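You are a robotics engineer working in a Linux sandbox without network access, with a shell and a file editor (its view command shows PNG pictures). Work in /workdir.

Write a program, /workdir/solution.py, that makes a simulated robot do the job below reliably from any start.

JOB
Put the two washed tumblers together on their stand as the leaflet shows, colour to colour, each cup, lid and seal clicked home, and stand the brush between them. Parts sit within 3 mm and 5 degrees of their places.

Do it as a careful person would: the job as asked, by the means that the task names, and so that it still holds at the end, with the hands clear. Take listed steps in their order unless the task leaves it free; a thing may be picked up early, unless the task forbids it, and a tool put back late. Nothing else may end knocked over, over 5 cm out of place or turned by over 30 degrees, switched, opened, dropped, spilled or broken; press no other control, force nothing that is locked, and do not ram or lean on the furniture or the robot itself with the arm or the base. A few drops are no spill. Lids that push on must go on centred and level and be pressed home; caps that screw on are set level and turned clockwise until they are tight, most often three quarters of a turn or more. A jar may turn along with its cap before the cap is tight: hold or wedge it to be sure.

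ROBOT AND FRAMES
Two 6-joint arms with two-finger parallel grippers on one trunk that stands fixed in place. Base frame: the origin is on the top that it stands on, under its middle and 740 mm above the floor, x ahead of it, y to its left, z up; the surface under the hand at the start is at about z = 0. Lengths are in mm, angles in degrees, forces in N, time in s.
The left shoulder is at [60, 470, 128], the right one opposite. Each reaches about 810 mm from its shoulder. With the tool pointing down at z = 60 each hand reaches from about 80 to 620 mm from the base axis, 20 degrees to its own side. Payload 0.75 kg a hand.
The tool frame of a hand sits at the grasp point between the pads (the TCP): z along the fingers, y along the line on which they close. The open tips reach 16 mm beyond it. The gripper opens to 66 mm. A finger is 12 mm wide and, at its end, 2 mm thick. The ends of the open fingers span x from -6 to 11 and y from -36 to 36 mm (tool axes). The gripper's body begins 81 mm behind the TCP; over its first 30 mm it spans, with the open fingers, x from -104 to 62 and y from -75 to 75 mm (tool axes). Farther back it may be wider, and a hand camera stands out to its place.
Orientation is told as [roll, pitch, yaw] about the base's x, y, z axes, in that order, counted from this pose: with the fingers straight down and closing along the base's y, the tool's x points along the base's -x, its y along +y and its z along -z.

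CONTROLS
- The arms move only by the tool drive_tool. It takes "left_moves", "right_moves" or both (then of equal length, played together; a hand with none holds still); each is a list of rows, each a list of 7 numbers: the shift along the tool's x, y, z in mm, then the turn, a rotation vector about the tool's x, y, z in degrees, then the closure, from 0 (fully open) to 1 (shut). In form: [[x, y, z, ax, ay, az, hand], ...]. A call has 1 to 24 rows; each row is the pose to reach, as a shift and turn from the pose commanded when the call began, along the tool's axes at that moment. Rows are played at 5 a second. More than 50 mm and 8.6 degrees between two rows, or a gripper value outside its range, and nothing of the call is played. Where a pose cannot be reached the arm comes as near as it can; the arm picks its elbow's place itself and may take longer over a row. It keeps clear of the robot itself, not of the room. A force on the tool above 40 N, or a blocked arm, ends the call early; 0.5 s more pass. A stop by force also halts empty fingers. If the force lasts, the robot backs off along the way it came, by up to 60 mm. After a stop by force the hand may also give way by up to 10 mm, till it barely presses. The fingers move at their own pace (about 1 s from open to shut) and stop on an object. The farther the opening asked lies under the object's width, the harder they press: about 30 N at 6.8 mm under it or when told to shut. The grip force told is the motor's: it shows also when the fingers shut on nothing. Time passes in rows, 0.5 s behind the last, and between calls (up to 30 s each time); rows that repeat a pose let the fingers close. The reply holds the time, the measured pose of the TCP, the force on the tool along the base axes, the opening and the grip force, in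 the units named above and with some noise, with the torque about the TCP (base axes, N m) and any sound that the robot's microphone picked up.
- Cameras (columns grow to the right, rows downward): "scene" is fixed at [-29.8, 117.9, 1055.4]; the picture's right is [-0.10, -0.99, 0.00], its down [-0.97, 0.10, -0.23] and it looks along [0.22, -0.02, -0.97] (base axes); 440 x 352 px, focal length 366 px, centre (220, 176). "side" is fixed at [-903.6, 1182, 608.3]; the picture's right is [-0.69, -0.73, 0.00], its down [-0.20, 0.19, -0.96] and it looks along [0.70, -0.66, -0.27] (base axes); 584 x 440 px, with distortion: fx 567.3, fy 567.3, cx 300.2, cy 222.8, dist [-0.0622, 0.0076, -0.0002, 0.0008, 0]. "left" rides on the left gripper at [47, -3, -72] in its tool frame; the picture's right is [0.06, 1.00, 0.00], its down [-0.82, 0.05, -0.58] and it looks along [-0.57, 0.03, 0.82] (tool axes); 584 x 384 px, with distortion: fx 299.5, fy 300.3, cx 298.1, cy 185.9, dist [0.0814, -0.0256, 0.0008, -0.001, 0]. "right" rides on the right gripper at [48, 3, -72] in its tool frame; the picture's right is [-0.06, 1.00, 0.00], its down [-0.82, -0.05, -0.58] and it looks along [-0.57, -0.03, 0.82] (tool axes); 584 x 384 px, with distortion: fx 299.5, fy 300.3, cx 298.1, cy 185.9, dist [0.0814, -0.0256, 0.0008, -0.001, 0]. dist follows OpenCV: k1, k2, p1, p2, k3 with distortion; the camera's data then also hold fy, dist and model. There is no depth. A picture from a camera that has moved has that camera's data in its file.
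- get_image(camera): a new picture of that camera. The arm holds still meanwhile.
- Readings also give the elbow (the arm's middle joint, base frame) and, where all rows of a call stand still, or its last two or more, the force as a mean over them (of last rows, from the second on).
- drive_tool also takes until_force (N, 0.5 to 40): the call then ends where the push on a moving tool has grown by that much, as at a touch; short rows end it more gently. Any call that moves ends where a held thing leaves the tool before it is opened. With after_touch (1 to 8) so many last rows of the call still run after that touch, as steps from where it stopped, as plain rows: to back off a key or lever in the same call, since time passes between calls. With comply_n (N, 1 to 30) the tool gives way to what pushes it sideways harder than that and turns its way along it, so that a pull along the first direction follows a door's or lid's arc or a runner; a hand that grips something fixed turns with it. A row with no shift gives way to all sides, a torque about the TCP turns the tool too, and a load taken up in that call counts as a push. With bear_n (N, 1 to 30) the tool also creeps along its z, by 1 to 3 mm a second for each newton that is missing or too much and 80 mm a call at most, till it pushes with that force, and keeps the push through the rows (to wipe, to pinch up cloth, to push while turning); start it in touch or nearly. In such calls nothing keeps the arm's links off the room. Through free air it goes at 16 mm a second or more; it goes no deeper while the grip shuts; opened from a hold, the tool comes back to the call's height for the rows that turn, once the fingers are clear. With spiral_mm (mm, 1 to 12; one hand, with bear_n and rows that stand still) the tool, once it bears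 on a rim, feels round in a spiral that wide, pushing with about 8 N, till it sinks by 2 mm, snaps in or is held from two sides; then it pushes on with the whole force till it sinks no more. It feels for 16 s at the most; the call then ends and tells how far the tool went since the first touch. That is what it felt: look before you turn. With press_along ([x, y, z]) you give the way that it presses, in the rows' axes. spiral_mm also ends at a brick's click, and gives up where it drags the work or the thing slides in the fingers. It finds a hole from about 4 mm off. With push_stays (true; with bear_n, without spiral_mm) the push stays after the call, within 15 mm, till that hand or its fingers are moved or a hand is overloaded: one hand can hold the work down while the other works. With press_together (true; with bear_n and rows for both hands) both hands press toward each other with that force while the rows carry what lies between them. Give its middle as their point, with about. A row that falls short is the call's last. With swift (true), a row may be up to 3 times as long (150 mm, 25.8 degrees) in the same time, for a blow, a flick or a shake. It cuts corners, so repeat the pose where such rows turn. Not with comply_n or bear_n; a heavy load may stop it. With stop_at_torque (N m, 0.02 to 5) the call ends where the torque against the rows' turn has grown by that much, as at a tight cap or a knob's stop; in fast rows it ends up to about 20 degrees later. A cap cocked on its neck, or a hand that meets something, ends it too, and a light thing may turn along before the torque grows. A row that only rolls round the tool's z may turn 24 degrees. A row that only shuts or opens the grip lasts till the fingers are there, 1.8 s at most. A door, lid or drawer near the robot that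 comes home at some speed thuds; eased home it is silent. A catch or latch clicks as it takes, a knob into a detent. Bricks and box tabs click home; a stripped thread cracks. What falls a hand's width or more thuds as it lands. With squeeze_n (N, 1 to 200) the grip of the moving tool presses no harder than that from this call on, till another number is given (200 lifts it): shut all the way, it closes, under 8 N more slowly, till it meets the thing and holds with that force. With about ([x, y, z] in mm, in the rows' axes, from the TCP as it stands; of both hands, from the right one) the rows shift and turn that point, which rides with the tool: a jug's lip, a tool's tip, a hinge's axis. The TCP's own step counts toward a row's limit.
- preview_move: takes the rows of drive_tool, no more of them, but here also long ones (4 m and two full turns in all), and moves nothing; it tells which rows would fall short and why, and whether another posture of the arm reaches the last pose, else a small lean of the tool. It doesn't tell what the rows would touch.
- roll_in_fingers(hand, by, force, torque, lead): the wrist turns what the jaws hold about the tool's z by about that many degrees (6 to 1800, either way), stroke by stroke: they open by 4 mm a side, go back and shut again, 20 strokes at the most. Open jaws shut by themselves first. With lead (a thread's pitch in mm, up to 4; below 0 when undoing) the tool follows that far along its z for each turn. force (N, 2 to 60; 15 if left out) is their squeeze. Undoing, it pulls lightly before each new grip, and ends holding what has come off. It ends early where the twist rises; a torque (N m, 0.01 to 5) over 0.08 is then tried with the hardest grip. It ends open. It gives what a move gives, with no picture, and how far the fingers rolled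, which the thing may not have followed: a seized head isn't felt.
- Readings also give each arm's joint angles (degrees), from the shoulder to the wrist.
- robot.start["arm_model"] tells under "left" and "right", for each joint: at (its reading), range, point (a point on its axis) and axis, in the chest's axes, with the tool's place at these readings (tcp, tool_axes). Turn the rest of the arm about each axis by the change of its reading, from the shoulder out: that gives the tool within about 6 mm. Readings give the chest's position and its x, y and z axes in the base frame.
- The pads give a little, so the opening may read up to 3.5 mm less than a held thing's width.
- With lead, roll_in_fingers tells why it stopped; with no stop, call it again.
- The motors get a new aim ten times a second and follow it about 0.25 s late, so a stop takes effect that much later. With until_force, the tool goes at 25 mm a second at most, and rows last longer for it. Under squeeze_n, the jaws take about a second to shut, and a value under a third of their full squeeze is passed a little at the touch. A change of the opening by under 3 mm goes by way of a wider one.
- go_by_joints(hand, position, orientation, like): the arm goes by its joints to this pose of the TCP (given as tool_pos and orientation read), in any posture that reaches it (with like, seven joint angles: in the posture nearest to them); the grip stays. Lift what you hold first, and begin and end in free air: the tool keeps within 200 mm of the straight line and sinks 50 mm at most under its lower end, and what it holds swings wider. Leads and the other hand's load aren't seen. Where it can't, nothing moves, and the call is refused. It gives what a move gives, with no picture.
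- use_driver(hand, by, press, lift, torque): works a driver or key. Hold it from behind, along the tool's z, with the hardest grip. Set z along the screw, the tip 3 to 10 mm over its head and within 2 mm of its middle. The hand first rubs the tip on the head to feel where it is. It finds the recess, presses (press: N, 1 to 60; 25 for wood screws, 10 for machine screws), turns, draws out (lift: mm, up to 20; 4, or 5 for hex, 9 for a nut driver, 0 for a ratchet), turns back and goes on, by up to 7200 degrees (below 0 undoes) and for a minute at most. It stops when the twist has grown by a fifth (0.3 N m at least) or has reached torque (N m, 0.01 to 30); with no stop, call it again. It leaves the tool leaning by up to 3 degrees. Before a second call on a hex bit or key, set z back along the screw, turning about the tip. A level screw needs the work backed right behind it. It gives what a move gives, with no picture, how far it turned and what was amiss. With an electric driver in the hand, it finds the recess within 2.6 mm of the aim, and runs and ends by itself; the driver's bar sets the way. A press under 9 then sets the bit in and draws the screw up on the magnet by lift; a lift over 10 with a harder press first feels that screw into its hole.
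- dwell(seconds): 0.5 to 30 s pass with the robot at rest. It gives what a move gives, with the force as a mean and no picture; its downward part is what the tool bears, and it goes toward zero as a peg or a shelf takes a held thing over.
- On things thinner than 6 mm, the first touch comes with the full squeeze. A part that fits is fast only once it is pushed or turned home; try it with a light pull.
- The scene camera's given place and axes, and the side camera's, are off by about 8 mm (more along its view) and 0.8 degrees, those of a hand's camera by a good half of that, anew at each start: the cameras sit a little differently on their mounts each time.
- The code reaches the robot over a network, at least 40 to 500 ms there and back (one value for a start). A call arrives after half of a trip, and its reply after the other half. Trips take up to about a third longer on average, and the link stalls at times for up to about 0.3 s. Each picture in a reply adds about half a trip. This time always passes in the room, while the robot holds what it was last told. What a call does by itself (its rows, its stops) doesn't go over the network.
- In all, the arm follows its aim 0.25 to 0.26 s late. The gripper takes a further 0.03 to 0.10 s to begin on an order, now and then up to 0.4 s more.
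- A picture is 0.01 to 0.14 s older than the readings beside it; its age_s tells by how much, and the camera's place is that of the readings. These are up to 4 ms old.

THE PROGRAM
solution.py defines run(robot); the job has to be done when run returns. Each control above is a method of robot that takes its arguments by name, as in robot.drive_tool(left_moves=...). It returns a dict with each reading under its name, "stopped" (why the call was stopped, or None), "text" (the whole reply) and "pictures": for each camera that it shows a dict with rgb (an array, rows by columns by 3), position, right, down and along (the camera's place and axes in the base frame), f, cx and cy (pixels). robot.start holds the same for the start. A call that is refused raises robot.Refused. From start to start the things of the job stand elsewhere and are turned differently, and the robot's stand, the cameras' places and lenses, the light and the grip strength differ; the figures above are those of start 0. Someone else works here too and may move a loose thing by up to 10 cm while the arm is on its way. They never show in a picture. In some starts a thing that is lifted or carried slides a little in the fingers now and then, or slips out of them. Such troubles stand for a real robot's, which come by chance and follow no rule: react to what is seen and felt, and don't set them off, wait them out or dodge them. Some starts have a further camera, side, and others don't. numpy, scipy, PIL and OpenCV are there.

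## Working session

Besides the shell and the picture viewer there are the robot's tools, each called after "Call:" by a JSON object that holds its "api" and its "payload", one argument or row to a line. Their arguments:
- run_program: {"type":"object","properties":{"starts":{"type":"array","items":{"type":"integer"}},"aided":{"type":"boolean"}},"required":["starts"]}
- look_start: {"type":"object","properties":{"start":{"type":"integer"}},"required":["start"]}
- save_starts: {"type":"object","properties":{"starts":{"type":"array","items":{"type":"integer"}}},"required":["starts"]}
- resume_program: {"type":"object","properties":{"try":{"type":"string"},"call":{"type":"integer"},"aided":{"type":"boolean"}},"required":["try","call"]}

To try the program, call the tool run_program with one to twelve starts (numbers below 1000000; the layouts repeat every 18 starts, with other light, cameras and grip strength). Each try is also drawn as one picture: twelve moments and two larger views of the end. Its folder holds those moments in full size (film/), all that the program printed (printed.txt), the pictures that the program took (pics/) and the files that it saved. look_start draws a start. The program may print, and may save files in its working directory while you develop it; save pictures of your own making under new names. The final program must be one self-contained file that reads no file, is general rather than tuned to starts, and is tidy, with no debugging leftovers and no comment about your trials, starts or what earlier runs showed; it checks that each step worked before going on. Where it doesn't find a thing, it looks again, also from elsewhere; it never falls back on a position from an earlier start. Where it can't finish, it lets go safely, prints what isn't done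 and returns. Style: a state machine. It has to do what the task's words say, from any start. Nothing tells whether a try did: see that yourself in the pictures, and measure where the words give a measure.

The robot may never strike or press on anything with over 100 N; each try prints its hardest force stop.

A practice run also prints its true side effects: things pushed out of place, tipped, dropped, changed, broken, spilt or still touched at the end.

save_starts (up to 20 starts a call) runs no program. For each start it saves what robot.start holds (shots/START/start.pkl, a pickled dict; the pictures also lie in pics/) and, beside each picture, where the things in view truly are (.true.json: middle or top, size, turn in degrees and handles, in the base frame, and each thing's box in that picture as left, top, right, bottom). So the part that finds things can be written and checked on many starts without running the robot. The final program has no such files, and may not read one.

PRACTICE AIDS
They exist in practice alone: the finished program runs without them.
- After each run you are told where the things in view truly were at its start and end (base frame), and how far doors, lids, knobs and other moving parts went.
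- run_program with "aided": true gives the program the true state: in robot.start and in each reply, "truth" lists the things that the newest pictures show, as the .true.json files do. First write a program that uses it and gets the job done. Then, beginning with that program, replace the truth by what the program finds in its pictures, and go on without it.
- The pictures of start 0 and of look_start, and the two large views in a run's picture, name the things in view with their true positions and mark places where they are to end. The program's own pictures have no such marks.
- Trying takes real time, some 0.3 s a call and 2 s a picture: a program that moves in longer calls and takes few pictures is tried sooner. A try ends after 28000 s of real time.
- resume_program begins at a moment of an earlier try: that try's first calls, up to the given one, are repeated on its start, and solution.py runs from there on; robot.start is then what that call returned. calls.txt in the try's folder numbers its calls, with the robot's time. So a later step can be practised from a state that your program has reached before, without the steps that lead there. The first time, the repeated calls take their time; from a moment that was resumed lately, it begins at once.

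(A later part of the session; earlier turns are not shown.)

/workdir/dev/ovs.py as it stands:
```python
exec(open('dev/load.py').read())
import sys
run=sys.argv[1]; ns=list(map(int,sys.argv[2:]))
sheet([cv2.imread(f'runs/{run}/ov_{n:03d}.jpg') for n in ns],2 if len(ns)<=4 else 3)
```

View /tmp/m.png

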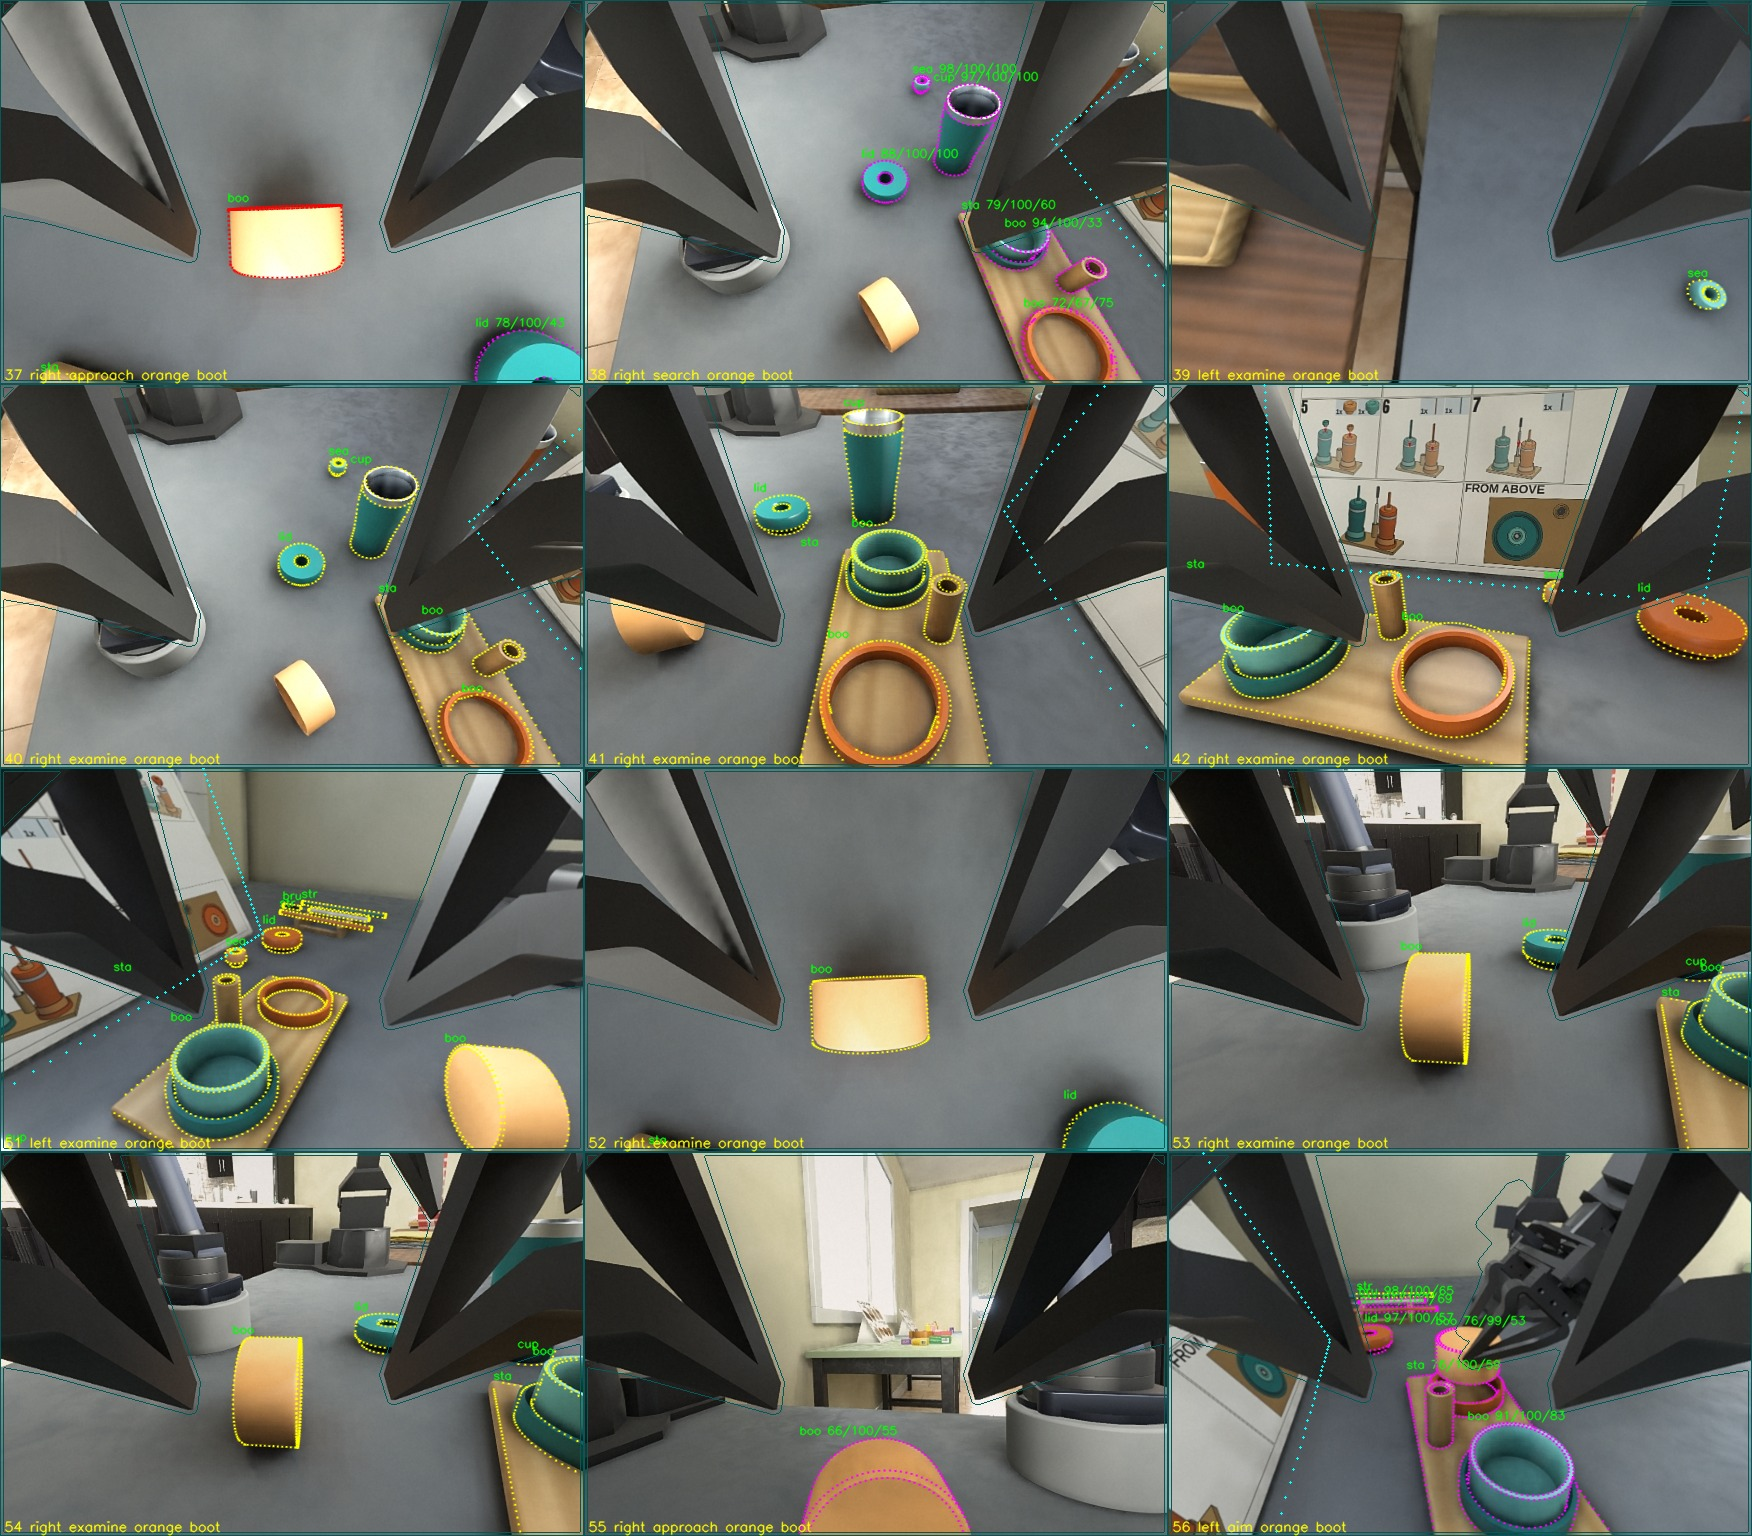

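```bash
cd /workdir; grep -n 'DEVDROP orange seal' -A75 runs/026_start62/log.txt | cut -c1-220
```

```text
409:  DEVDROP orange seal over seat [-3. 13. 10.]
410-!! carry (orange seal): dev drop
411-  [345 t660] recover orange seal 
412-  [345 t660] withdraw orange seal 
413-  [345 t660] choose orange seal 
414-  [345 t660] search orange seal 
415-    look 92 right 4.2s sta:87[3,0,5] tboo:85[2,0,0] oboo:84[2,0,0] tcup:87[2,0,0] ocup:88[2,0,-1] tlid:98[2,0,0] olid:93[2,0,0] tsea:86[2,0,0] osea:83[-27,-21,-131]
416-  [347 t662] examine orange seal 
417-    EXAMINED [93, 94, 95, 96] orange seal True 19s at [ 295. -159.   12.] tilt 24 err [ -26.  -14. -132.] true z144.0 t0
418-  [352 t672] prepare orange seal 
419-!! prepare (orange seal): no hand can take it to its place
420-  [352 t672] recover orange seal 
421-  [352 t672] withdraw orange seal 
422-  [352 t672] choose orange seal 
423-  [352 t672] search orange seal 
424-    look 97 left 0.3s sta:85[3,0,5] tboo:74[2,0,0] oboo:73[2,0,0] tcup:95[2,0,0] ocup:90[2,0,-1] tlid:90[2,0,0] olid:91[2,0,0] osea:53[6,-14,-8] tstr:96[3,-1,0] ostr:94[2,0,0] bru:87[3,-1,0]
425-  [354 t695] check orange seal 
426-    look 98 left 0.3s sta:85[3,0,5] tboo:72[2,0,0] oboo:79[2,1,0] tcup:95[2,0,0] ocup:88[2,0,-1] tlid:97[2,0,0] olid:91[1,0,0] osea:56[6,-14,-8] tstr:100[3,-1,0] ostr:96[2,0,0] bru:85[3,-1,0]
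427-    look 99 right 0.2s sta:66[3,0,5] oboo:86[2,1,0] ocup:91[2,0,-1]
428-  [356 t695] choose orange seal true [-4, 15, 8] home False doubted []
429-  [356 t695] prepare orange seal 
430-  [357 t703] approach orange seal right lean 0 tips 11.5 cost -3 spot None
431-    look 100 right 0.2s sta:83[3,0,5] tboo:71[2,1,0] tcup:90[2,1,0] ocup:64[2,1,-1] tlid:97[2,0,0] olid:76[1,0,0] tsea:89[2,0,0] osea:MISS[6,-14,-8]
432-  [360 t709] grasp orange seal 
433-      #361 t711 r z169.1 F[-1.3, 0.7, 5.5] w46.4 true [316, -143, 145] t12  
434-      #362 t713 r z165.3 F[0.8, 0.0, 0.5] w46.0 true [315, -147, 146] t53  
435-      #363 t714 r z164.8 F[0.7, -0.4, 1.3] w46.0 true [315, -147, 146] t53  
436-      #364 t716 r z175.5 F[0.5, 0.0, -2.5] w46.0 true [315, -148, 146] t54  
437-      #365 t718 r z168.1 F[-0.3, 0.1, 1.0] w46.0 true [315, -148, 146] t54  
438-      #366 t719 r z152.7 F[0.0, 0.7, 1.1] w46.0 true [316, -142, 147] t90  POP
439-      #367 t720 r z151.5 F[0.7, 0.3, 0.5] w46.0 true [317, -143, 147] t90  
440-      #368 t722 r z160.2 F[0.5, 0.4, -1.4] w46.0 true [319, -143, 147] t87  
441-      #369 t724 r z154.0 F[0.3, 0.1, 0.4] w46.0 true [318, -143, 147] t90  
442-      #370 t726 r z153.3 F[0.0, -0.5, 3.5] w10.9 true [333, -149, 147] t90  
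443-      #371 t728 r z153.0 F[-0.2, 0.8, 0.3] w46.0 true [333, -150, 147] t90  
444-!! grasp (orange seal): the fingers did not close on it
445-  [371 t728] recover orange seal 
446-  [371 t728] withdraw orange seal 
447-  [372 t729] choose orange seal true [12, 10, 11] home False doubted []
448-  [372 t729] prepare orange cup 
449-  [372 t729] approach orange cup right lean 0 tips 84 cost -3 spot None
450-    look 101 right 0.3s sta:77[3,0,5] tboo:82[2,1,0] tcup:88[2,1,0] tlid:93[2,0,1] olid:69[2,0,0] tsea:93[2,0,0] osea:MISS[-10,-9,-11]
451-  [375 t732] grasp orange cup 
452-      #376 t735 r z167.3 F[0.3, 0.0, 1.9] w65.9 true [321, -160, 69] t0  
453-      #377 t736 r z166.3 F[-1.4, 0.6, 1.2] w65.9 true [321, -160, 69] t0  
454-      #378 t737 r z166.0 F[0.3, 0.6, 0.7] w65.9 true [321, -160, 69] t0  
455-      #379 t738 r z165.8 F[-0.9, -0.8, 0.3] w65.9 true [321, -160, 69] t0  
456-      #380 t740 r z165.6 F[-0.3, -0.4, 0.1] w65.9 true [321, -160, 69] t0  
457-      #381 t741 r z164.6 F[-1.3, -1.0, 0.1] w65.9 true [321, -160, 69] t0  
458-      #382 t742 r z174.6 F[-0.1, -0.4, -0.8] w65.9 true [321, -160, 69] t0  
459-      #383 t744 r z168.7 F[-0.2, -0.2, 1.4] w65.9 true [321, -160, 69] t0  
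460-      #384 t746 r z115.3 F[-0.2, 0.3, 1.6] w65.9 true [321, -160, 69] t0  
461-      #385 t748 r z114.9 F[0.8, 0.7, 7.1] w56.9 true [321, -160, 69] t0  SNAP
462-  [385 t748] tighten orange cup pad off [-0.15 -0.33 -1.69]
463-      #386 t749 r z115.0 F[0.7, -0.1, 4.2] w56.9 true [321, -159, 69] t0  
464-      #387 t751 r z114.9 F[1.0, 1.2, 0.3] w65.9 true [321, -160, 69] t0  
465-      #388 t753 r z185.1 F[-0.1, 0.4, -1.9] w65.9 true [321, -160, 69] t0  
466-  [388 t753] choose orange cup true [0, 0, 0] home True doubted []
467-  [388 t753] prepare orange seal 
468-  [388 t753] approach orange seal right lean 0 tips 11.5 cost -3 spot None
469-    look 102 right 0.2s sta:73[2,0,5] tboo:68[2,0,0] tcup:88[2,0,0] tlid:97[1,0,1] olid:78[2,1,0] tsea:100[1,0,0] osea:MISS[-10,-9,-12]
470-  [391 t756] grasp orange seal 
471-      #392 t759 r z167.6 F[1.2, 0.7, 0.9] w46.0 true [333, -150, 148] t90  
472-      #393 t760 r z153.2 F[0.7, 0.8, 1.5] w46.0 true [333, -150, 148] t90  
473-      #394 t762 r z152.1 F[1.0, 0.2, 1.5] w10.1 true [334, -146, 147] t88  
474-      #395 t764 r z151.8 F[-0.9, -0.2, 0.2] w46.0 true [334, -146, 147] t90  
475-!! grasp (orange seal): the fingers did not close on it
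476-  [395 t764] recover orange seal 
477-  [395 t764] withdraw orange seal 
478-  [396 t766] choose orange seal true [13, 14, 11] home False doubted []
479-  [396 t766] prepare orange seal 
480-  [396 t766] approach orange seal right lean 0 tips 11.5 cost -3 spot None
481-    look 103 right 0.3s sta:73[2,0,5] tboo:73[2,0,0] tcup:93[2,0,0] ocup:59[2,1,-1] tlid:97[2,0,1] olid:80[2,1,0] tsea:95[2,0,0] osea:MISS[-11,-13,-11]
482-  [398 t767] grasp orange seal 
483-      #399 t770 r z168.8 F[0.3, 0.1, 1.6] w46.0 true [334, -146, 147] t90  
484-      #400 t772 r z154.2 F[1.0, -0.3, 1.5] w46.0 true [334, -146, 147] t90  
```

```bash
cd /workdir; grep -n 'DEVDROP orange lid' -A110 runs/026_start50/log.txt | grep -v 'recover\|withdraw\|choose' | cut -c1-200
```

```text
418:  DEVDROP orange lid [363. -14. 156.] lean 0 tilt 20
419-!! carry (orange lid): dev drop
423-  [360 t738] search orange lid 
424-    look 101 right 3.1s sta:83[4,3,6] tboo:53[4,3,0] oboo:76[3,3,0] tcup:83[4,3,0] ocup:86[3,3,0] tlid:89[4,3,1] olid:MISS[272,-217,0] osea:68[4,1,0]
425-    look 102 right 4.3s sta:81[4,3,6] tboo:55[4,3,0] oboo:58[3,3,0] tcup:83[4,3,0] ocup:90[3,3,0] tlid:84[4,3,1] olid:MISS[272,-217,0] tsea:65[2,3,-1] osea:72[4,1,0]
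426-    look 103 right 2.1s olid:MISS[272,-217,0]
427-    look 104 right 4.3s sta:90[4,3,6] olid:83[418,-270,44] osea:93[4,1,0] tstr:88[5,2,1] ostr:93[5,1,1] bru:100[5,2,1]
428-  [368 t758] examine orange lid 
429-    EXAMINED [105, 106, 107, 108] orange lid False 15s at [ 504. -239.   55.] tilt 44 err [ 414. -274.   44.] true z11.0 t0
430-!! examine (orange lid): what looked like it is something else
434-  [374 t772] search orange lid 
435-    look 109 right 2.8s olid:MISS[418,-270,44]
436-    look 110 right 3.4s sta:84[4,3,6] tboo:51[4,3,0] oboo:77[3,3,0] tcup:81[4,3,0] ocup:87[3,3,0] tlid:86[4,3,1] olid:MISS[418,-270,44] osea:62[4,1,0]
437-    look 111 right 0.5s olid:MISS[418,-270,44]
438-    look 112 right 3.9s sta:84[4,3,6] tboo:58[4,3,0] oboo:60[3,3,0] tcup:83[4,3,0] ocup:91[3,3,0] tlid:92[4,3,1] olid:78[457,-260,7] tsea:72[2,3,-1] osea:74[4,1,0]
439-  [382 t806] examine orange lid 
440-    EXAMINED [113, 114, 115, 116] orange lid False 11s at [ 543. -229.   18.] tilt 44 err [ 453. -263.    7.] true z11.0 t0
441-!! examine (orange lid): what looked like it is something else
445-  [389 t823] search orange lid 
446-    look 117 right 2.4s olid:MISS[457,-260,7]
447-    look 118 right 3.0s sta:84[4,3,6] tboo:64[4,3,0] oboo:77[3,3,0] tcup:81[4,3,0] ocup:84[3,4,0] tlid:87[4,4,1] olid:MISS[457,-260,7] osea:66[4,1,0]
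448-    look 119 right 0.3s olid:MISS[457,-260,7]
449-    look 120 right 4.0s sta:81[4,3,6] tboo:52[4,3,0] oboo:51[3,4,0] tcup:83[4,3,0] ocup:90[3,4,0] tlid:89[4,4,1] olid:72[442,-292,22] tsea:72[2,3,-1] osea:74[4,2,0]
450-  [397 t852] examine orange lid 
451-    EXAMINED [121, 122, 123, 124] orange lid True 14s at [ 535. -249.   26.] tilt 44 err [ 445. -284.   15.] true z11.0 t0
452-  [403 t866] prepare orange lid 
453-  [403 t866] approach orange lid right lean 80 tips 12 cost 13 spot None
454-    look 125 right 0.2s 
455-!! approach (orange lid): it is not where it was
459-  [405 t883] examine orange lid 
460-    EXAMINED [126, 127, 128, 129] orange lid False 11s at [ 535. -249.   26.] tilt 44 err [ 445. -284.   15.] true z11.0 t0
461-!! examine (orange lid): what looked like it is something else
465-  [410 t890] search orange lid 
466-    look 130 right 2.1s olid:64[447,-265,28]
467-  [412 t905] examine orange lid 
468-    EXAMINED [131, 132, 133, 134] orange lid False 11s at [ 533. -234.   39.] tilt 58 err [ 443. -269.   28.] true z11.0 t0
469-!! examine (orange lid): what looked like it is something else
473-  [418 t917] search orange lid 
474-    look 135 right 2.5s olid:MISS[447,-265,28]
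475-    look 136 right 3.1s sta:85[4,3,6] tboo:59[4,4,0] oboo:77[3,4,0] tcup:78[4,4,0] ocup:87[3,4,0] tlid:85[4,4,1] olid:71[462,-265,39] osea:65[4,2,0]
476-  [422 t936] examine orange lid 
477-    EXAMINED [137, 138, 139, 140] orange lid False 12s at [ 548. -234.   50.] tilt 17 err [ 458. -268.   39.] true z11.0 t0
478-!! examine (orange lid): what looked like it is something else
482-  [428 t950] search orange lid 
483-    look 141 right 2.8s olid:MISS[462,-265,39]
484-    look 142 right 3.5s sta:85[4,3,6] tboo:60[4,4,0] oboo:77[3,4,0] tcup:81[4,4,0] ocup:83[3,4,0] tlid:87[4,4,1] olid:MISS[462,-265,39] osea:62[4,2,0]
485-    look 143 right 0.3s olid:MISS[462,-265,39]
486-    look 144 right 3.7s sta:84[4,3,6] tboo:65[4,4,0] oboo:59[3,4,0] tcup:83[4,4,0] ocup:90[3,4,0] tlid:92[4,4,1] olid:MISS[462,-265,39] tsea:77[2,3,-1] osea:74[4,2,0]
487-    look 145 right 4.1s olid:85[174,-416,18] tstr:96[5,2,1] ostr:96[5,1,1] bru:99[5,2,1]
488-  [438 t988] examine orange lid 
489-    EXAMINED [146, 147, 148, 149] orange lid False 19s at [ 260. -385.   29.] tilt 90 err [ 170. -419.   18.] true z11.0 t0
490-!! examine (orange lid): what looked like it is something else
494-  [443 t997] search orange lid 
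495-    look 150 right 4.1s olid:92[171,-416,18] tstr:95[5,2,1] ostr:93[5,1,1] bru:99[5,2,1]
496-  [445 t1020] examine orange lid 
497-    EXAMINED [151, 152, 153, 154] orange lid True 18s at [ 277. -416.   15.] tilt 154 err [ 187. -451.    4.] true z11.0 t0
498-  [450 t1030] prepare orange lid 
499-!! prepare (orange lid): no hand can take it to its place
503-  [450 t1030] search orange lid 
504-    look 155 right 4.5s olid:92[171,-416,18] tstr:96[5,1,1] ostr:94[5,1,1] bru:99[5,2,1]
505-  [452 t1052] examine orange lid 
506-    EXAMINED [156, 157, 158, 159] orange lid False 18s at [ 257. -385.   29.] tilt 90 err [ 167. -420.   18.] true z11.0 t0
507-!! examine (orange lid): what looked like it is something else
511-  [457 t1063] search orange lid 
512-    look 160 right 4.5s olid:73[195,-524,-19] tstr:94[5,1,1] ostr:94[5,1,1] bru:99[5,2,1]
513-  [459 t1086] examine orange lid 
514-    EXAMINED [161, 162, 163, 164] orange lid False 16s at [ 281. -493.   -8.] tilt 76 err [ 191. -527.  -19.] true z11.0 t0
515-!! examine (orange lid): what looked like it is something else
519-  [465 t1098] search orange lid 
520-    look 165 right 3.7s olid:MISS[195,-524,-19] tstr:93[5,1,1] ostr:95[5,1,1] bru:87[5,2,1]
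521-    look 166 right 4.1s olid:MISS[195,-524,-19] tstr:94[5,1,1] ostr:96[5,1,1] bru:100[5,2,1]
522-    look 167 right 3.7s sta:92[4,3,6] olid:91[168,-410,34] osea:93[4,2,0] tstr:87[5,2,1] ostr:92[5,1,1] bru:100[5,2,1]
523-  [471 t1130] examine orange lid 
524-    EXAMINED [168, 169, 170, 171] orange lid True 18s at [ 309. -398.   -4.] tilt 119 err [ 219. -432.  -15.] true z11.0 t0
525-  [477 t1143] prepare orange lid 
526-!! prepare (orange lid): no hand can take it to its place
```

```bash
cd /workdir; python3 dev/ovs.py 026_start50 104 112 123 124 136 145 148 150 153 154 167 170
```

```text
(no output)
```

View /tmp/m.png

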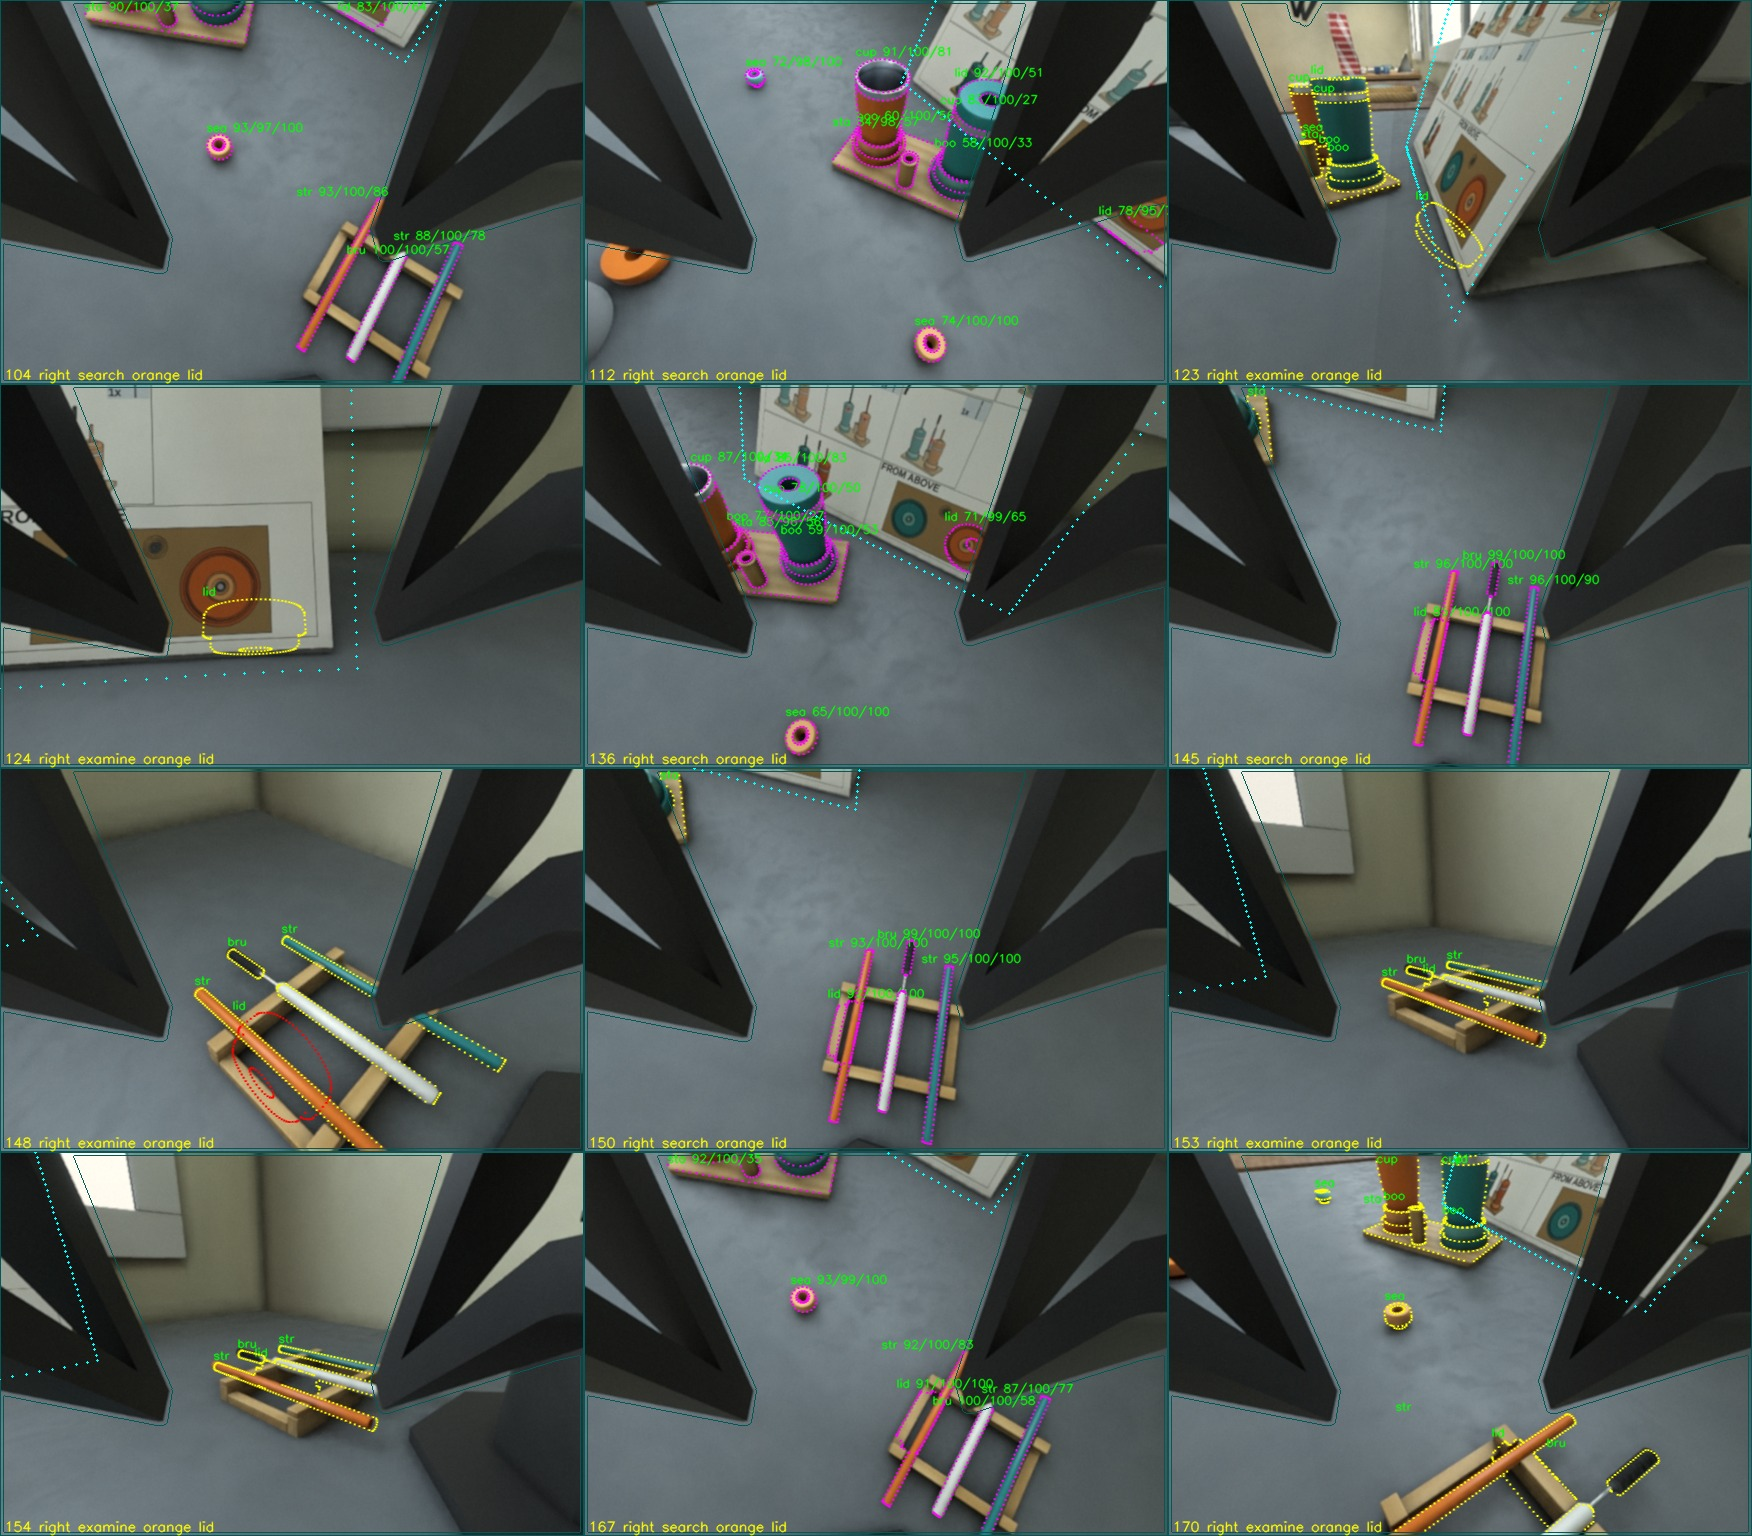

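```bash
cd /workdir; cat dev/drops.py dev/load.py dev/cover.py dev/exam.py; ls runs | sed 's/_.*//' | uniq -c; du -sh runs; df -h /workdir | tail -1
```

```text
"""drops and outside moves seen in aided runs"""
import pickle,sys,re,numpy as np
for run in sys.argv[1:]:
    try: L=pickle.load(open(run+'/log.pkl','rb'))
    except Exception as e: continue
    txt=open(run+'/log.txt').read()
    st=[(int(m[1]),m[2],m[3].strip()) for m in re.finditer(r'\[(\d+) t\d+\] (\w+) ((?:teal |orange )?\w+)',txt)]
    def state(n): return [s for s in st if s[0]<n][-1][1:]
    N={'boot':'silicone boot','cup':'tumbler','lid':'tumbler lid','seal':'straw seal','straw':'straw'}
    def name(p): return 'straw brush' if p=='brush' else p.split()[0]+' '+N[p.split()[1]]
    def tr(r):
        t=r.get('truth'); 
        return {} if t is None else {x['name']:x for x in (t['things'] if isinstance(t,dict) else t)}
    for i,(n,k,kw,r) in enumerate(L):
        if r.get('stopped') and 'left the tool' in r['stopped']:
            s,p=state(n); side='left' if 'left_moves' in kw else 'right'
            after=[tr(x[3])[name(p)] for x in L[i+1:i+30] if name(p) in tr(x[3])]
            print(run,'DROP',n,s,p,'hand',np.round(r[side+'_tool_pos']),'then',after and (after[0]['centre'],after[0]['tilt']))
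    for m in re.finditer(r'!! (\w+) \((.*?)\): (it is not where it was)',txt): print(run,'MOVED',m[2])
"""exec the src files in one namespace, plus debugging helpers"""
import glob,pickle,json,sys,time,os
for _f in sorted(glob.glob('/workdir/src/*.py')): exec(compile(open(_f).read(),_f,'exec'))
np.set_printoptions(precision=2,suppress=True,linewidth=170)
TRUTH={'stand':'tumbler stand','leaflet':'leaflet','brush':'straw brush'}
for c in COLOURS:
    for k,n in dict(boot='silicone boot',cup='tumbler',lid='tumbler lid',seal='straw seal',straw='straw').items(): TRUTH[f'{c} {k}']=f'{c} {n}'
class Fake:
    def __init__(s,start): s.start=start
def overlay(scene,arm,data,fits,scale=1,label=''):
    im=cv2.resize(data['rgb'][::-1,::-1,::-1],None,fx=scale,fy=scale,interpolation=cv2.INTER_CUBIC).copy(); view=scene.view(arm); W=arm.lens.size-1
    cs,_=cv2.findContours(view.mask[::-1,::-1].copy(),cv2.RETR_LIST,cv2.CHAIN_APPROX_SIMPLE); cv2.drawContours(im,[(c*scale).astype(np.int32) for c in cs],-1,(90,90,0),1)
    for t in scene.things:
        if not t.known: continue
        pts,_,_,sh=view.edges(t,t.frame())
        if not len(pts): continue
        u=(W-arm.lens.project(apply(inverse(view.camera)@t.frame(),pts))+.5)*scale-.5; f=fits.get(t); col=(255,0,255) if f else (0,0,255) if t.missed else (0,255,255)
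        for p in u: cv2.circle(im,tuple(np.round(p*16).astype(int).tolist()),8,col,-1,cv2.LINE_AA,4)
        cv2.putText(im,t.kind[:3]+(f' {f.edge*100:.0f}/{f.paint*100:.0f}/{f.shown*100:.0f}' if f else ''),tuple(np.clip(u.min(0)-[0,3],[0,10],None).astype(int).tolist()),0,.38,(0,255,0),1,cv2.LINE_AA)
    if scene.leaflet.frame is not None:
        f=apply(inverse(view.camera),scene.leaflet.face()[[0,1,3,2]])
        for a,b in zip(f,np.roll(f,1,0)):
            P=np.linspace(a,b,40); P=P[P[:,2]>30]
            for p in (W-arm.lens.project(P))*scale: cv2.circle(im,tuple(np.clip(p,-99,9999).astype(int).tolist()),1,(255,255,0),-1)
    cv2.putText(im,label,(4,im.shape[0]-5),0,.45,(0,255,255),1,cv2.LINE_AA)
    return im
def sheet(ims,cols,out='/tmp/m.png'):
    ims=ims+[ims[0]*0]*(-len(ims)%cols); cv2.imwrite(out,np.vstack([np.hstack(ims[i:i+cols]) for i in range(0,len(ims),cols)]))
def errors(scene,truth):
    out={}
    for t in scene.things:
        if t.known and TRUTH[t.name] in truth:
            c=truth[TRUTH[t.name]]['centre']; m=apply(t.frame(),[96,0,133]) if t.kind=='leaflet' else t.middle()
            out[t.name+('?' if t.missed else '')]=np.round(m-c,1).tolist()
    if scene.leaflet.frame is not None and 'leaflet' in truth: out['leaflet']=np.round(apply(scene.leaflet.frame,[96,0,133])-truth['leaflet']['centre']).tolist()
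    return out
def verbose():
    old=Fit.refine
    def f(s):
        old(s); print('     fit',s.thing.name,np.round(apply(s.result(),s.thing.shape.middle)),'yaw',round(bearing(s.result()[:3,2 if s.thing.kind in RODS else 0])),'e/p/shown %.2f %.2f %.2f'%(s.edge,s.paint,s.shown),'step',s.step); return s
    Fit.refine=f
if os.environ.get('V'): verbose()
import zlib,io
class _U(pickle.Unpickler):
    def persistent_load(s,p): return globals()[p[1]] if p[0]=='cls' else None
def snap(run,n):
    """job, (side,data,args,kwargs,truth)"""
    name=f'look_{n:03d}.pkz' if isinstance(n,int) else n
    return _U(io.BytesIO(zlib.decompress(open(f'/workdir/runs/{run}/{name}','rb').read()))).load()
def reshape(job):
    sc=job.scene; sc.stand.shape=stand_shape(); sc.stand.fast=sc.stand.stray=False; sc.stand.mirages=[]
    for (k,c),t in sc.parts.items(): t.shape=part_shape(k,c); t.fast=getattr(t,"fast",False); t.stray=getattr(t,"stray",False); t.mirages=[]
    for a in sc.arms.values(): a.fingers.shape=finger_shape(66.)
def zoom(fit,data,z=5,size=(400,400)):
    """crop round a fit: green found edges, red not found"""
    px,nr=fit.outline(); off,found=fit.picture.nearest_edges(px,nr,1.5); c=(px.min(0)+px.max(0))/2
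    z=min(z,.9*min(np.array(size)/np.ptp(px,axis=0))); M=np.array([[-z,0,size[0]/2+z*c[0]],[0,-z,size[1]/2+z*c[1]]])
    im=cv2.warpAffine(data['rgb'][...,::-1].copy(),M,size,flags=cv2.INTER_CUBIC); im=(255*(im/255)**.7).astype(np.uint8); blur=np.hypot(.2,.12*fit.scale)
    for p,o,f in zip(px@M[:,:2].T+M[:,2],off,found): cv2.circle(im,tuple(np.round(p*16).astype(int).tolist()),20,(0,255,0) if f and abs(o)<.45+1.2*blur else (0,255,255) if f else (0,0,255),-1,cv2.LINE_AA,4)
    cv2.putText(im,f'{fit.thing.name} e{fit.edge:.2f} p{fit.paint:.2f} s{fit.shown:.2f}',(3,12),0,.45,(255,255,255),1,cv2.LINE_AA)
    return im
"""planner coverage: cover.py SCENARIO(jit|moved|dropped) KINDS(comma|all) SAMPLES layouts..."""
import sys; A=sys.argv[1:]; sys.argv=sys.argv[:1]; __name__='x'
exec(open('/workdir/dev/mock.py').read())
import collections
scen,kinds,N=A[0],A[1].split(','),int(A[2]); stat=collections.Counter(); tot=collections.Counter()
def stage(i,k,rng):
    m,job=setup(i); sc,pl=job.scene,job.planner
    sc.leaflet.frame=sc.leaflet.frame@pose([*rng.normal(size=2)*[7,10],0],turn(2,rng.normal()*2))
    for a in sc.arms.values(): a.flange.error[:6]=rng.normal(size=6)*[1,1,1,1.5,1.5,2]
    for p in job.parts[:k]: job.home.add(p); job.lodge(p)
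    return job,job.parts[k]
def clear(job,part,frame):
    room=Room(job.scene,[part]); pts=apply(frame,np.vstack([part.shape.hull,np.outer(np.linspace(0,part.shape.height,12),UP)])); pts[:,2]=5
    return room.distance(pts).min()>3
if __name__=='x':
  for i in map(int,A[3:]):
    for k in range(11):
        for n in range(N):
            rng=np.random.default_rng([i,k,n]); job,part=stage(i,k,rng); sc,pl=job.scene,job.planner
            if kinds!=['all'] and part.kind not in kinds: break
            f0=part.frame(); tilt=90*(part.kind in RODS)
            for _ in range(200):
                if scen=='jit': f=pose([*rng.normal(size=2)*3,0])@f0; break
                if scen=='moved': f=pose(turn(2,rng.uniform(0,360))@[rng.uniform(60,100),0,0])@f0
                else:
                    at=part.middle()+(pl.seat(part)[:3,3]-part.middle())*rng.uniform(0,1)+rng.normal(size=3)*50
                    tilt=rng.choice(RESTS[part.kind] if scen=='any' else [t for t in RESTS[part.kind] if t<180]); f=sc.resting(part,at,rng.uniform(0,360),tilt)
                    if part.kind in RODS: f=raised(f,part.shape.radius-ROD_HEIGHT)
                if clear(job,part,f): break
            part.put(None,f,[0]*6); t0=time.time(); key=(part.kind,int(tilt)); tot[key]+=1
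            for hop in range(4):
                plan=pl.plan(part)
                if plan is None or plan.spot is None: break
                part.put(None,plan.spot,[0]*6)
            if time.time()-t0>15: print("slow",i,k,n,round(time.time()-t0))
            if plan is None or plan.spot is not None:
                stat[key]+=1; print('FAIL',i,k,n,part.name,'tilt',tilt,'at',np.round(apply(f,part.shape.middle)),'yaw',round(bearing(f[:3,2])),'hop',hop,flush=True)
  print({k:f'{stat[k]}/{tot[k]}' for k in tot})
"""offline: exam.py RUN:name:n1,n2,.. ..."""
exec(open('/workdir/dev/load.py').read())
ims=[]
for a in sys.argv[1:]:
    run,name,ns=a.split(':'); ns=list(map(int,ns.split(','))); name=name.replace('_',' '); run=run if 'start' in run else '025_start'+run
    job,(side,data,_,_,truth)=snap(run,ns[-1]); reshape(job); sc=job.scene; t=[x for x in sc.things if x.name==name][0]; shots=[]
    for n in ns:
        j,(side,data,_,_,_)=snap(run,n); sh=j.scene.shoot(j.scene.arms[side],data)
        shots.append(Shot(sc.arms[side],data,{sc.arms[a.side]:q for a,q in sh.readings.items()},set()))
    tr=truth[TRUTH[name]]; bias=sc.stand.middle()-truth['tumbler stand']['centre']; bias[2]=0; c=np.array(tr['centre'])+bias
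    if not os.environ.get('KEEP'): sc.lose(t,pose(c+[12,-10,100])@pose(-t.shape.middle)); t.missed=False
    t0=time.time(); ok=sc.examine(t,shots)
    print(a,ok,f'{time.time()-t0:.0f}s true z{c[2]:.0f} t{tr["tilt"]} err',np.round(t.middle()-c),f'tilt {angle_between(t.frame()[:3,2],UP):.0f}',flush=True)
    for sh in shots:
        pic=sc.recall(sh); f=sc.fit(sh.arm,pic,sc.view(sh.arm),t,t.frame())
        if f.usable: ims.append(zoom(f.refine(),sh.data,6,(300,300)))
if ims: sheet(ims[:24],6)
      1 002
      1 003
      1 004
      1 005
      1 006
      1 007
      1 008
      2 009
      2 010
      1 011
      1 012
      1 013
      1 014
      1 015
      1 016
      1 017
      1 018
      1 019
      1 020
      6 021
     12 022
     12 023
     12 024
     12 025
     12 026
8.5G	runs
/dev/vda        252G   10G   72G  13% /
```

```bash
cd /workdir; python3 dev/drops.py runs/02[1-6]_start* 2>&1 | cut -c1-200 | tail -50
```

```text
runs/023_start33 MOVED orange seal
runs/023_start33 MOVED orange seal
runs/023_start33 MOVED orange seal
runs/023_start35 DROP 56 carry orange boot hand [89. 60. 57.] then ([86.0, 52.0, 15.0], 0)
runs/023_start37 DROP 112 carry orange cup hand [330.  15. 219.] then ([425.0, 140.0, 53.0], 0)
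runs/023_start37 DROP 153 carry teal lid hand [213. 172. 177.] then ([171.0, 204.0, 11.0], 0)
runs/023_start37 DROP 269 carry orange seal hand [352. -70. 200.] then ([351.0, -98.0, 10.0], 0)
runs/024_start39 DROP 326 carry orange straw hand [ 371. -182.  330.] then ([423.0, -280.0, 4.0], 90)
runs/024_start40 DROP 51 carry orange boot hand [ 119. -183.   68.] then ([121.0, -192.0, 15.0], 0)
runs/024_start42 DROP 150 carry teal lid hand [276.  21. 188.] then ([243.0, 181.0, 11.0], 0)
runs/024_start42 MOVED orange boot
runs/025_start49 MOVED teal lid
runs/025_start49 MOVED teal lid
runs/025_start49 MOVED teal lid
runs/025_start49 MOVED teal lid
runs/025_start49 MOVED teal lid
runs/025_start53 DROP 79 lift teal cup hand [368. 111. 136.] then ([371.0, 117.0, 53.0], 0)
runs/025_start56 MOVED teal lid
runs/025_start56 MOVED teal lid
runs/025_start56 MOVED teal lid
runs/025_start56 MOVED teal lid
runs/025_start56 MOVED teal lid
runs/025_start57 MOVED orange seal
runs/025_start57 MOVED orange seal
runs/025_start58 MOVED brush
runs/025_start58 MOVED brush
runs/025_start58 MOVED brush
runs/025_start59 MOVED orange lid
runs/025_start59 MOVED orange lid
runs/025_start59 MOVED orange lid
runs/025_start59 MOVED orange lid
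runs/025_start59 MOVED orange lid
runs/026_start48 DROP 340 carry teal straw hand [ 262. -112.  349.] then ([383.0, -262.0, 4.0], 90)
runs/026_start48 DROP 363 carry teal straw hand [ 274. -150.  285.] then ([329.0, -134.0, 4.0], 90)
runs/026_start48 DROP 516 carry brush hand [268.  -1. 300.] then ([321.0, -492.0, 19.0], 90)
runs/026_start48 MOVED orange cup
runs/026_start49 DROP 176 carry teal cup hand [351. 152. 147.] then ([435.0, 455.0, 27.0], 87)
runs/026_start49 DROP 266 lift orange cup hand [490. 450.  73.] then ([441.0, 456.0, 27.0], 87)
runs/026_start49 MOVED orange straw
runs/026_start50 DROP 174 carry orange cup hand [463. 107.  75.] then ([472.0, 119.0, 28.0], 87)
runs/026_start50 DROP 195 lift orange cup hand [456. 100.  72.] then ([467.0, 119.0, 28.0], 87)
runs/026_start50 MOVED orange lid
runs/026_start56 DROP 160 carry orange cup hand [301.  28. 249.] then ([312.0, 63.0, 53.0], 0)
runs/026_start56 DROP 185 lift orange cup hand [308.  67. 142.] then ([311.0, 62.0, 53.0], 0)
runs/026_start58 DROP 278 carry teal seal hand [301.  -6. 205.] then ([289.0, 158.0, 10.0], 0)
runs/026_start58 DROP 399 carry orange seal hand [ 388. -300.  135.] then ([463.0, -390.0, 12.0], 53)
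runs/026_start60 MOVED teal boot
runs/026_start61 MOVED orange boot
runs/026_start61 MOVED orange boot
runs/026_start64 DROP 463 carry orange straw hand [ 391. -418.  130.] then ([355.0, -403.0, 18.0], 90)
```

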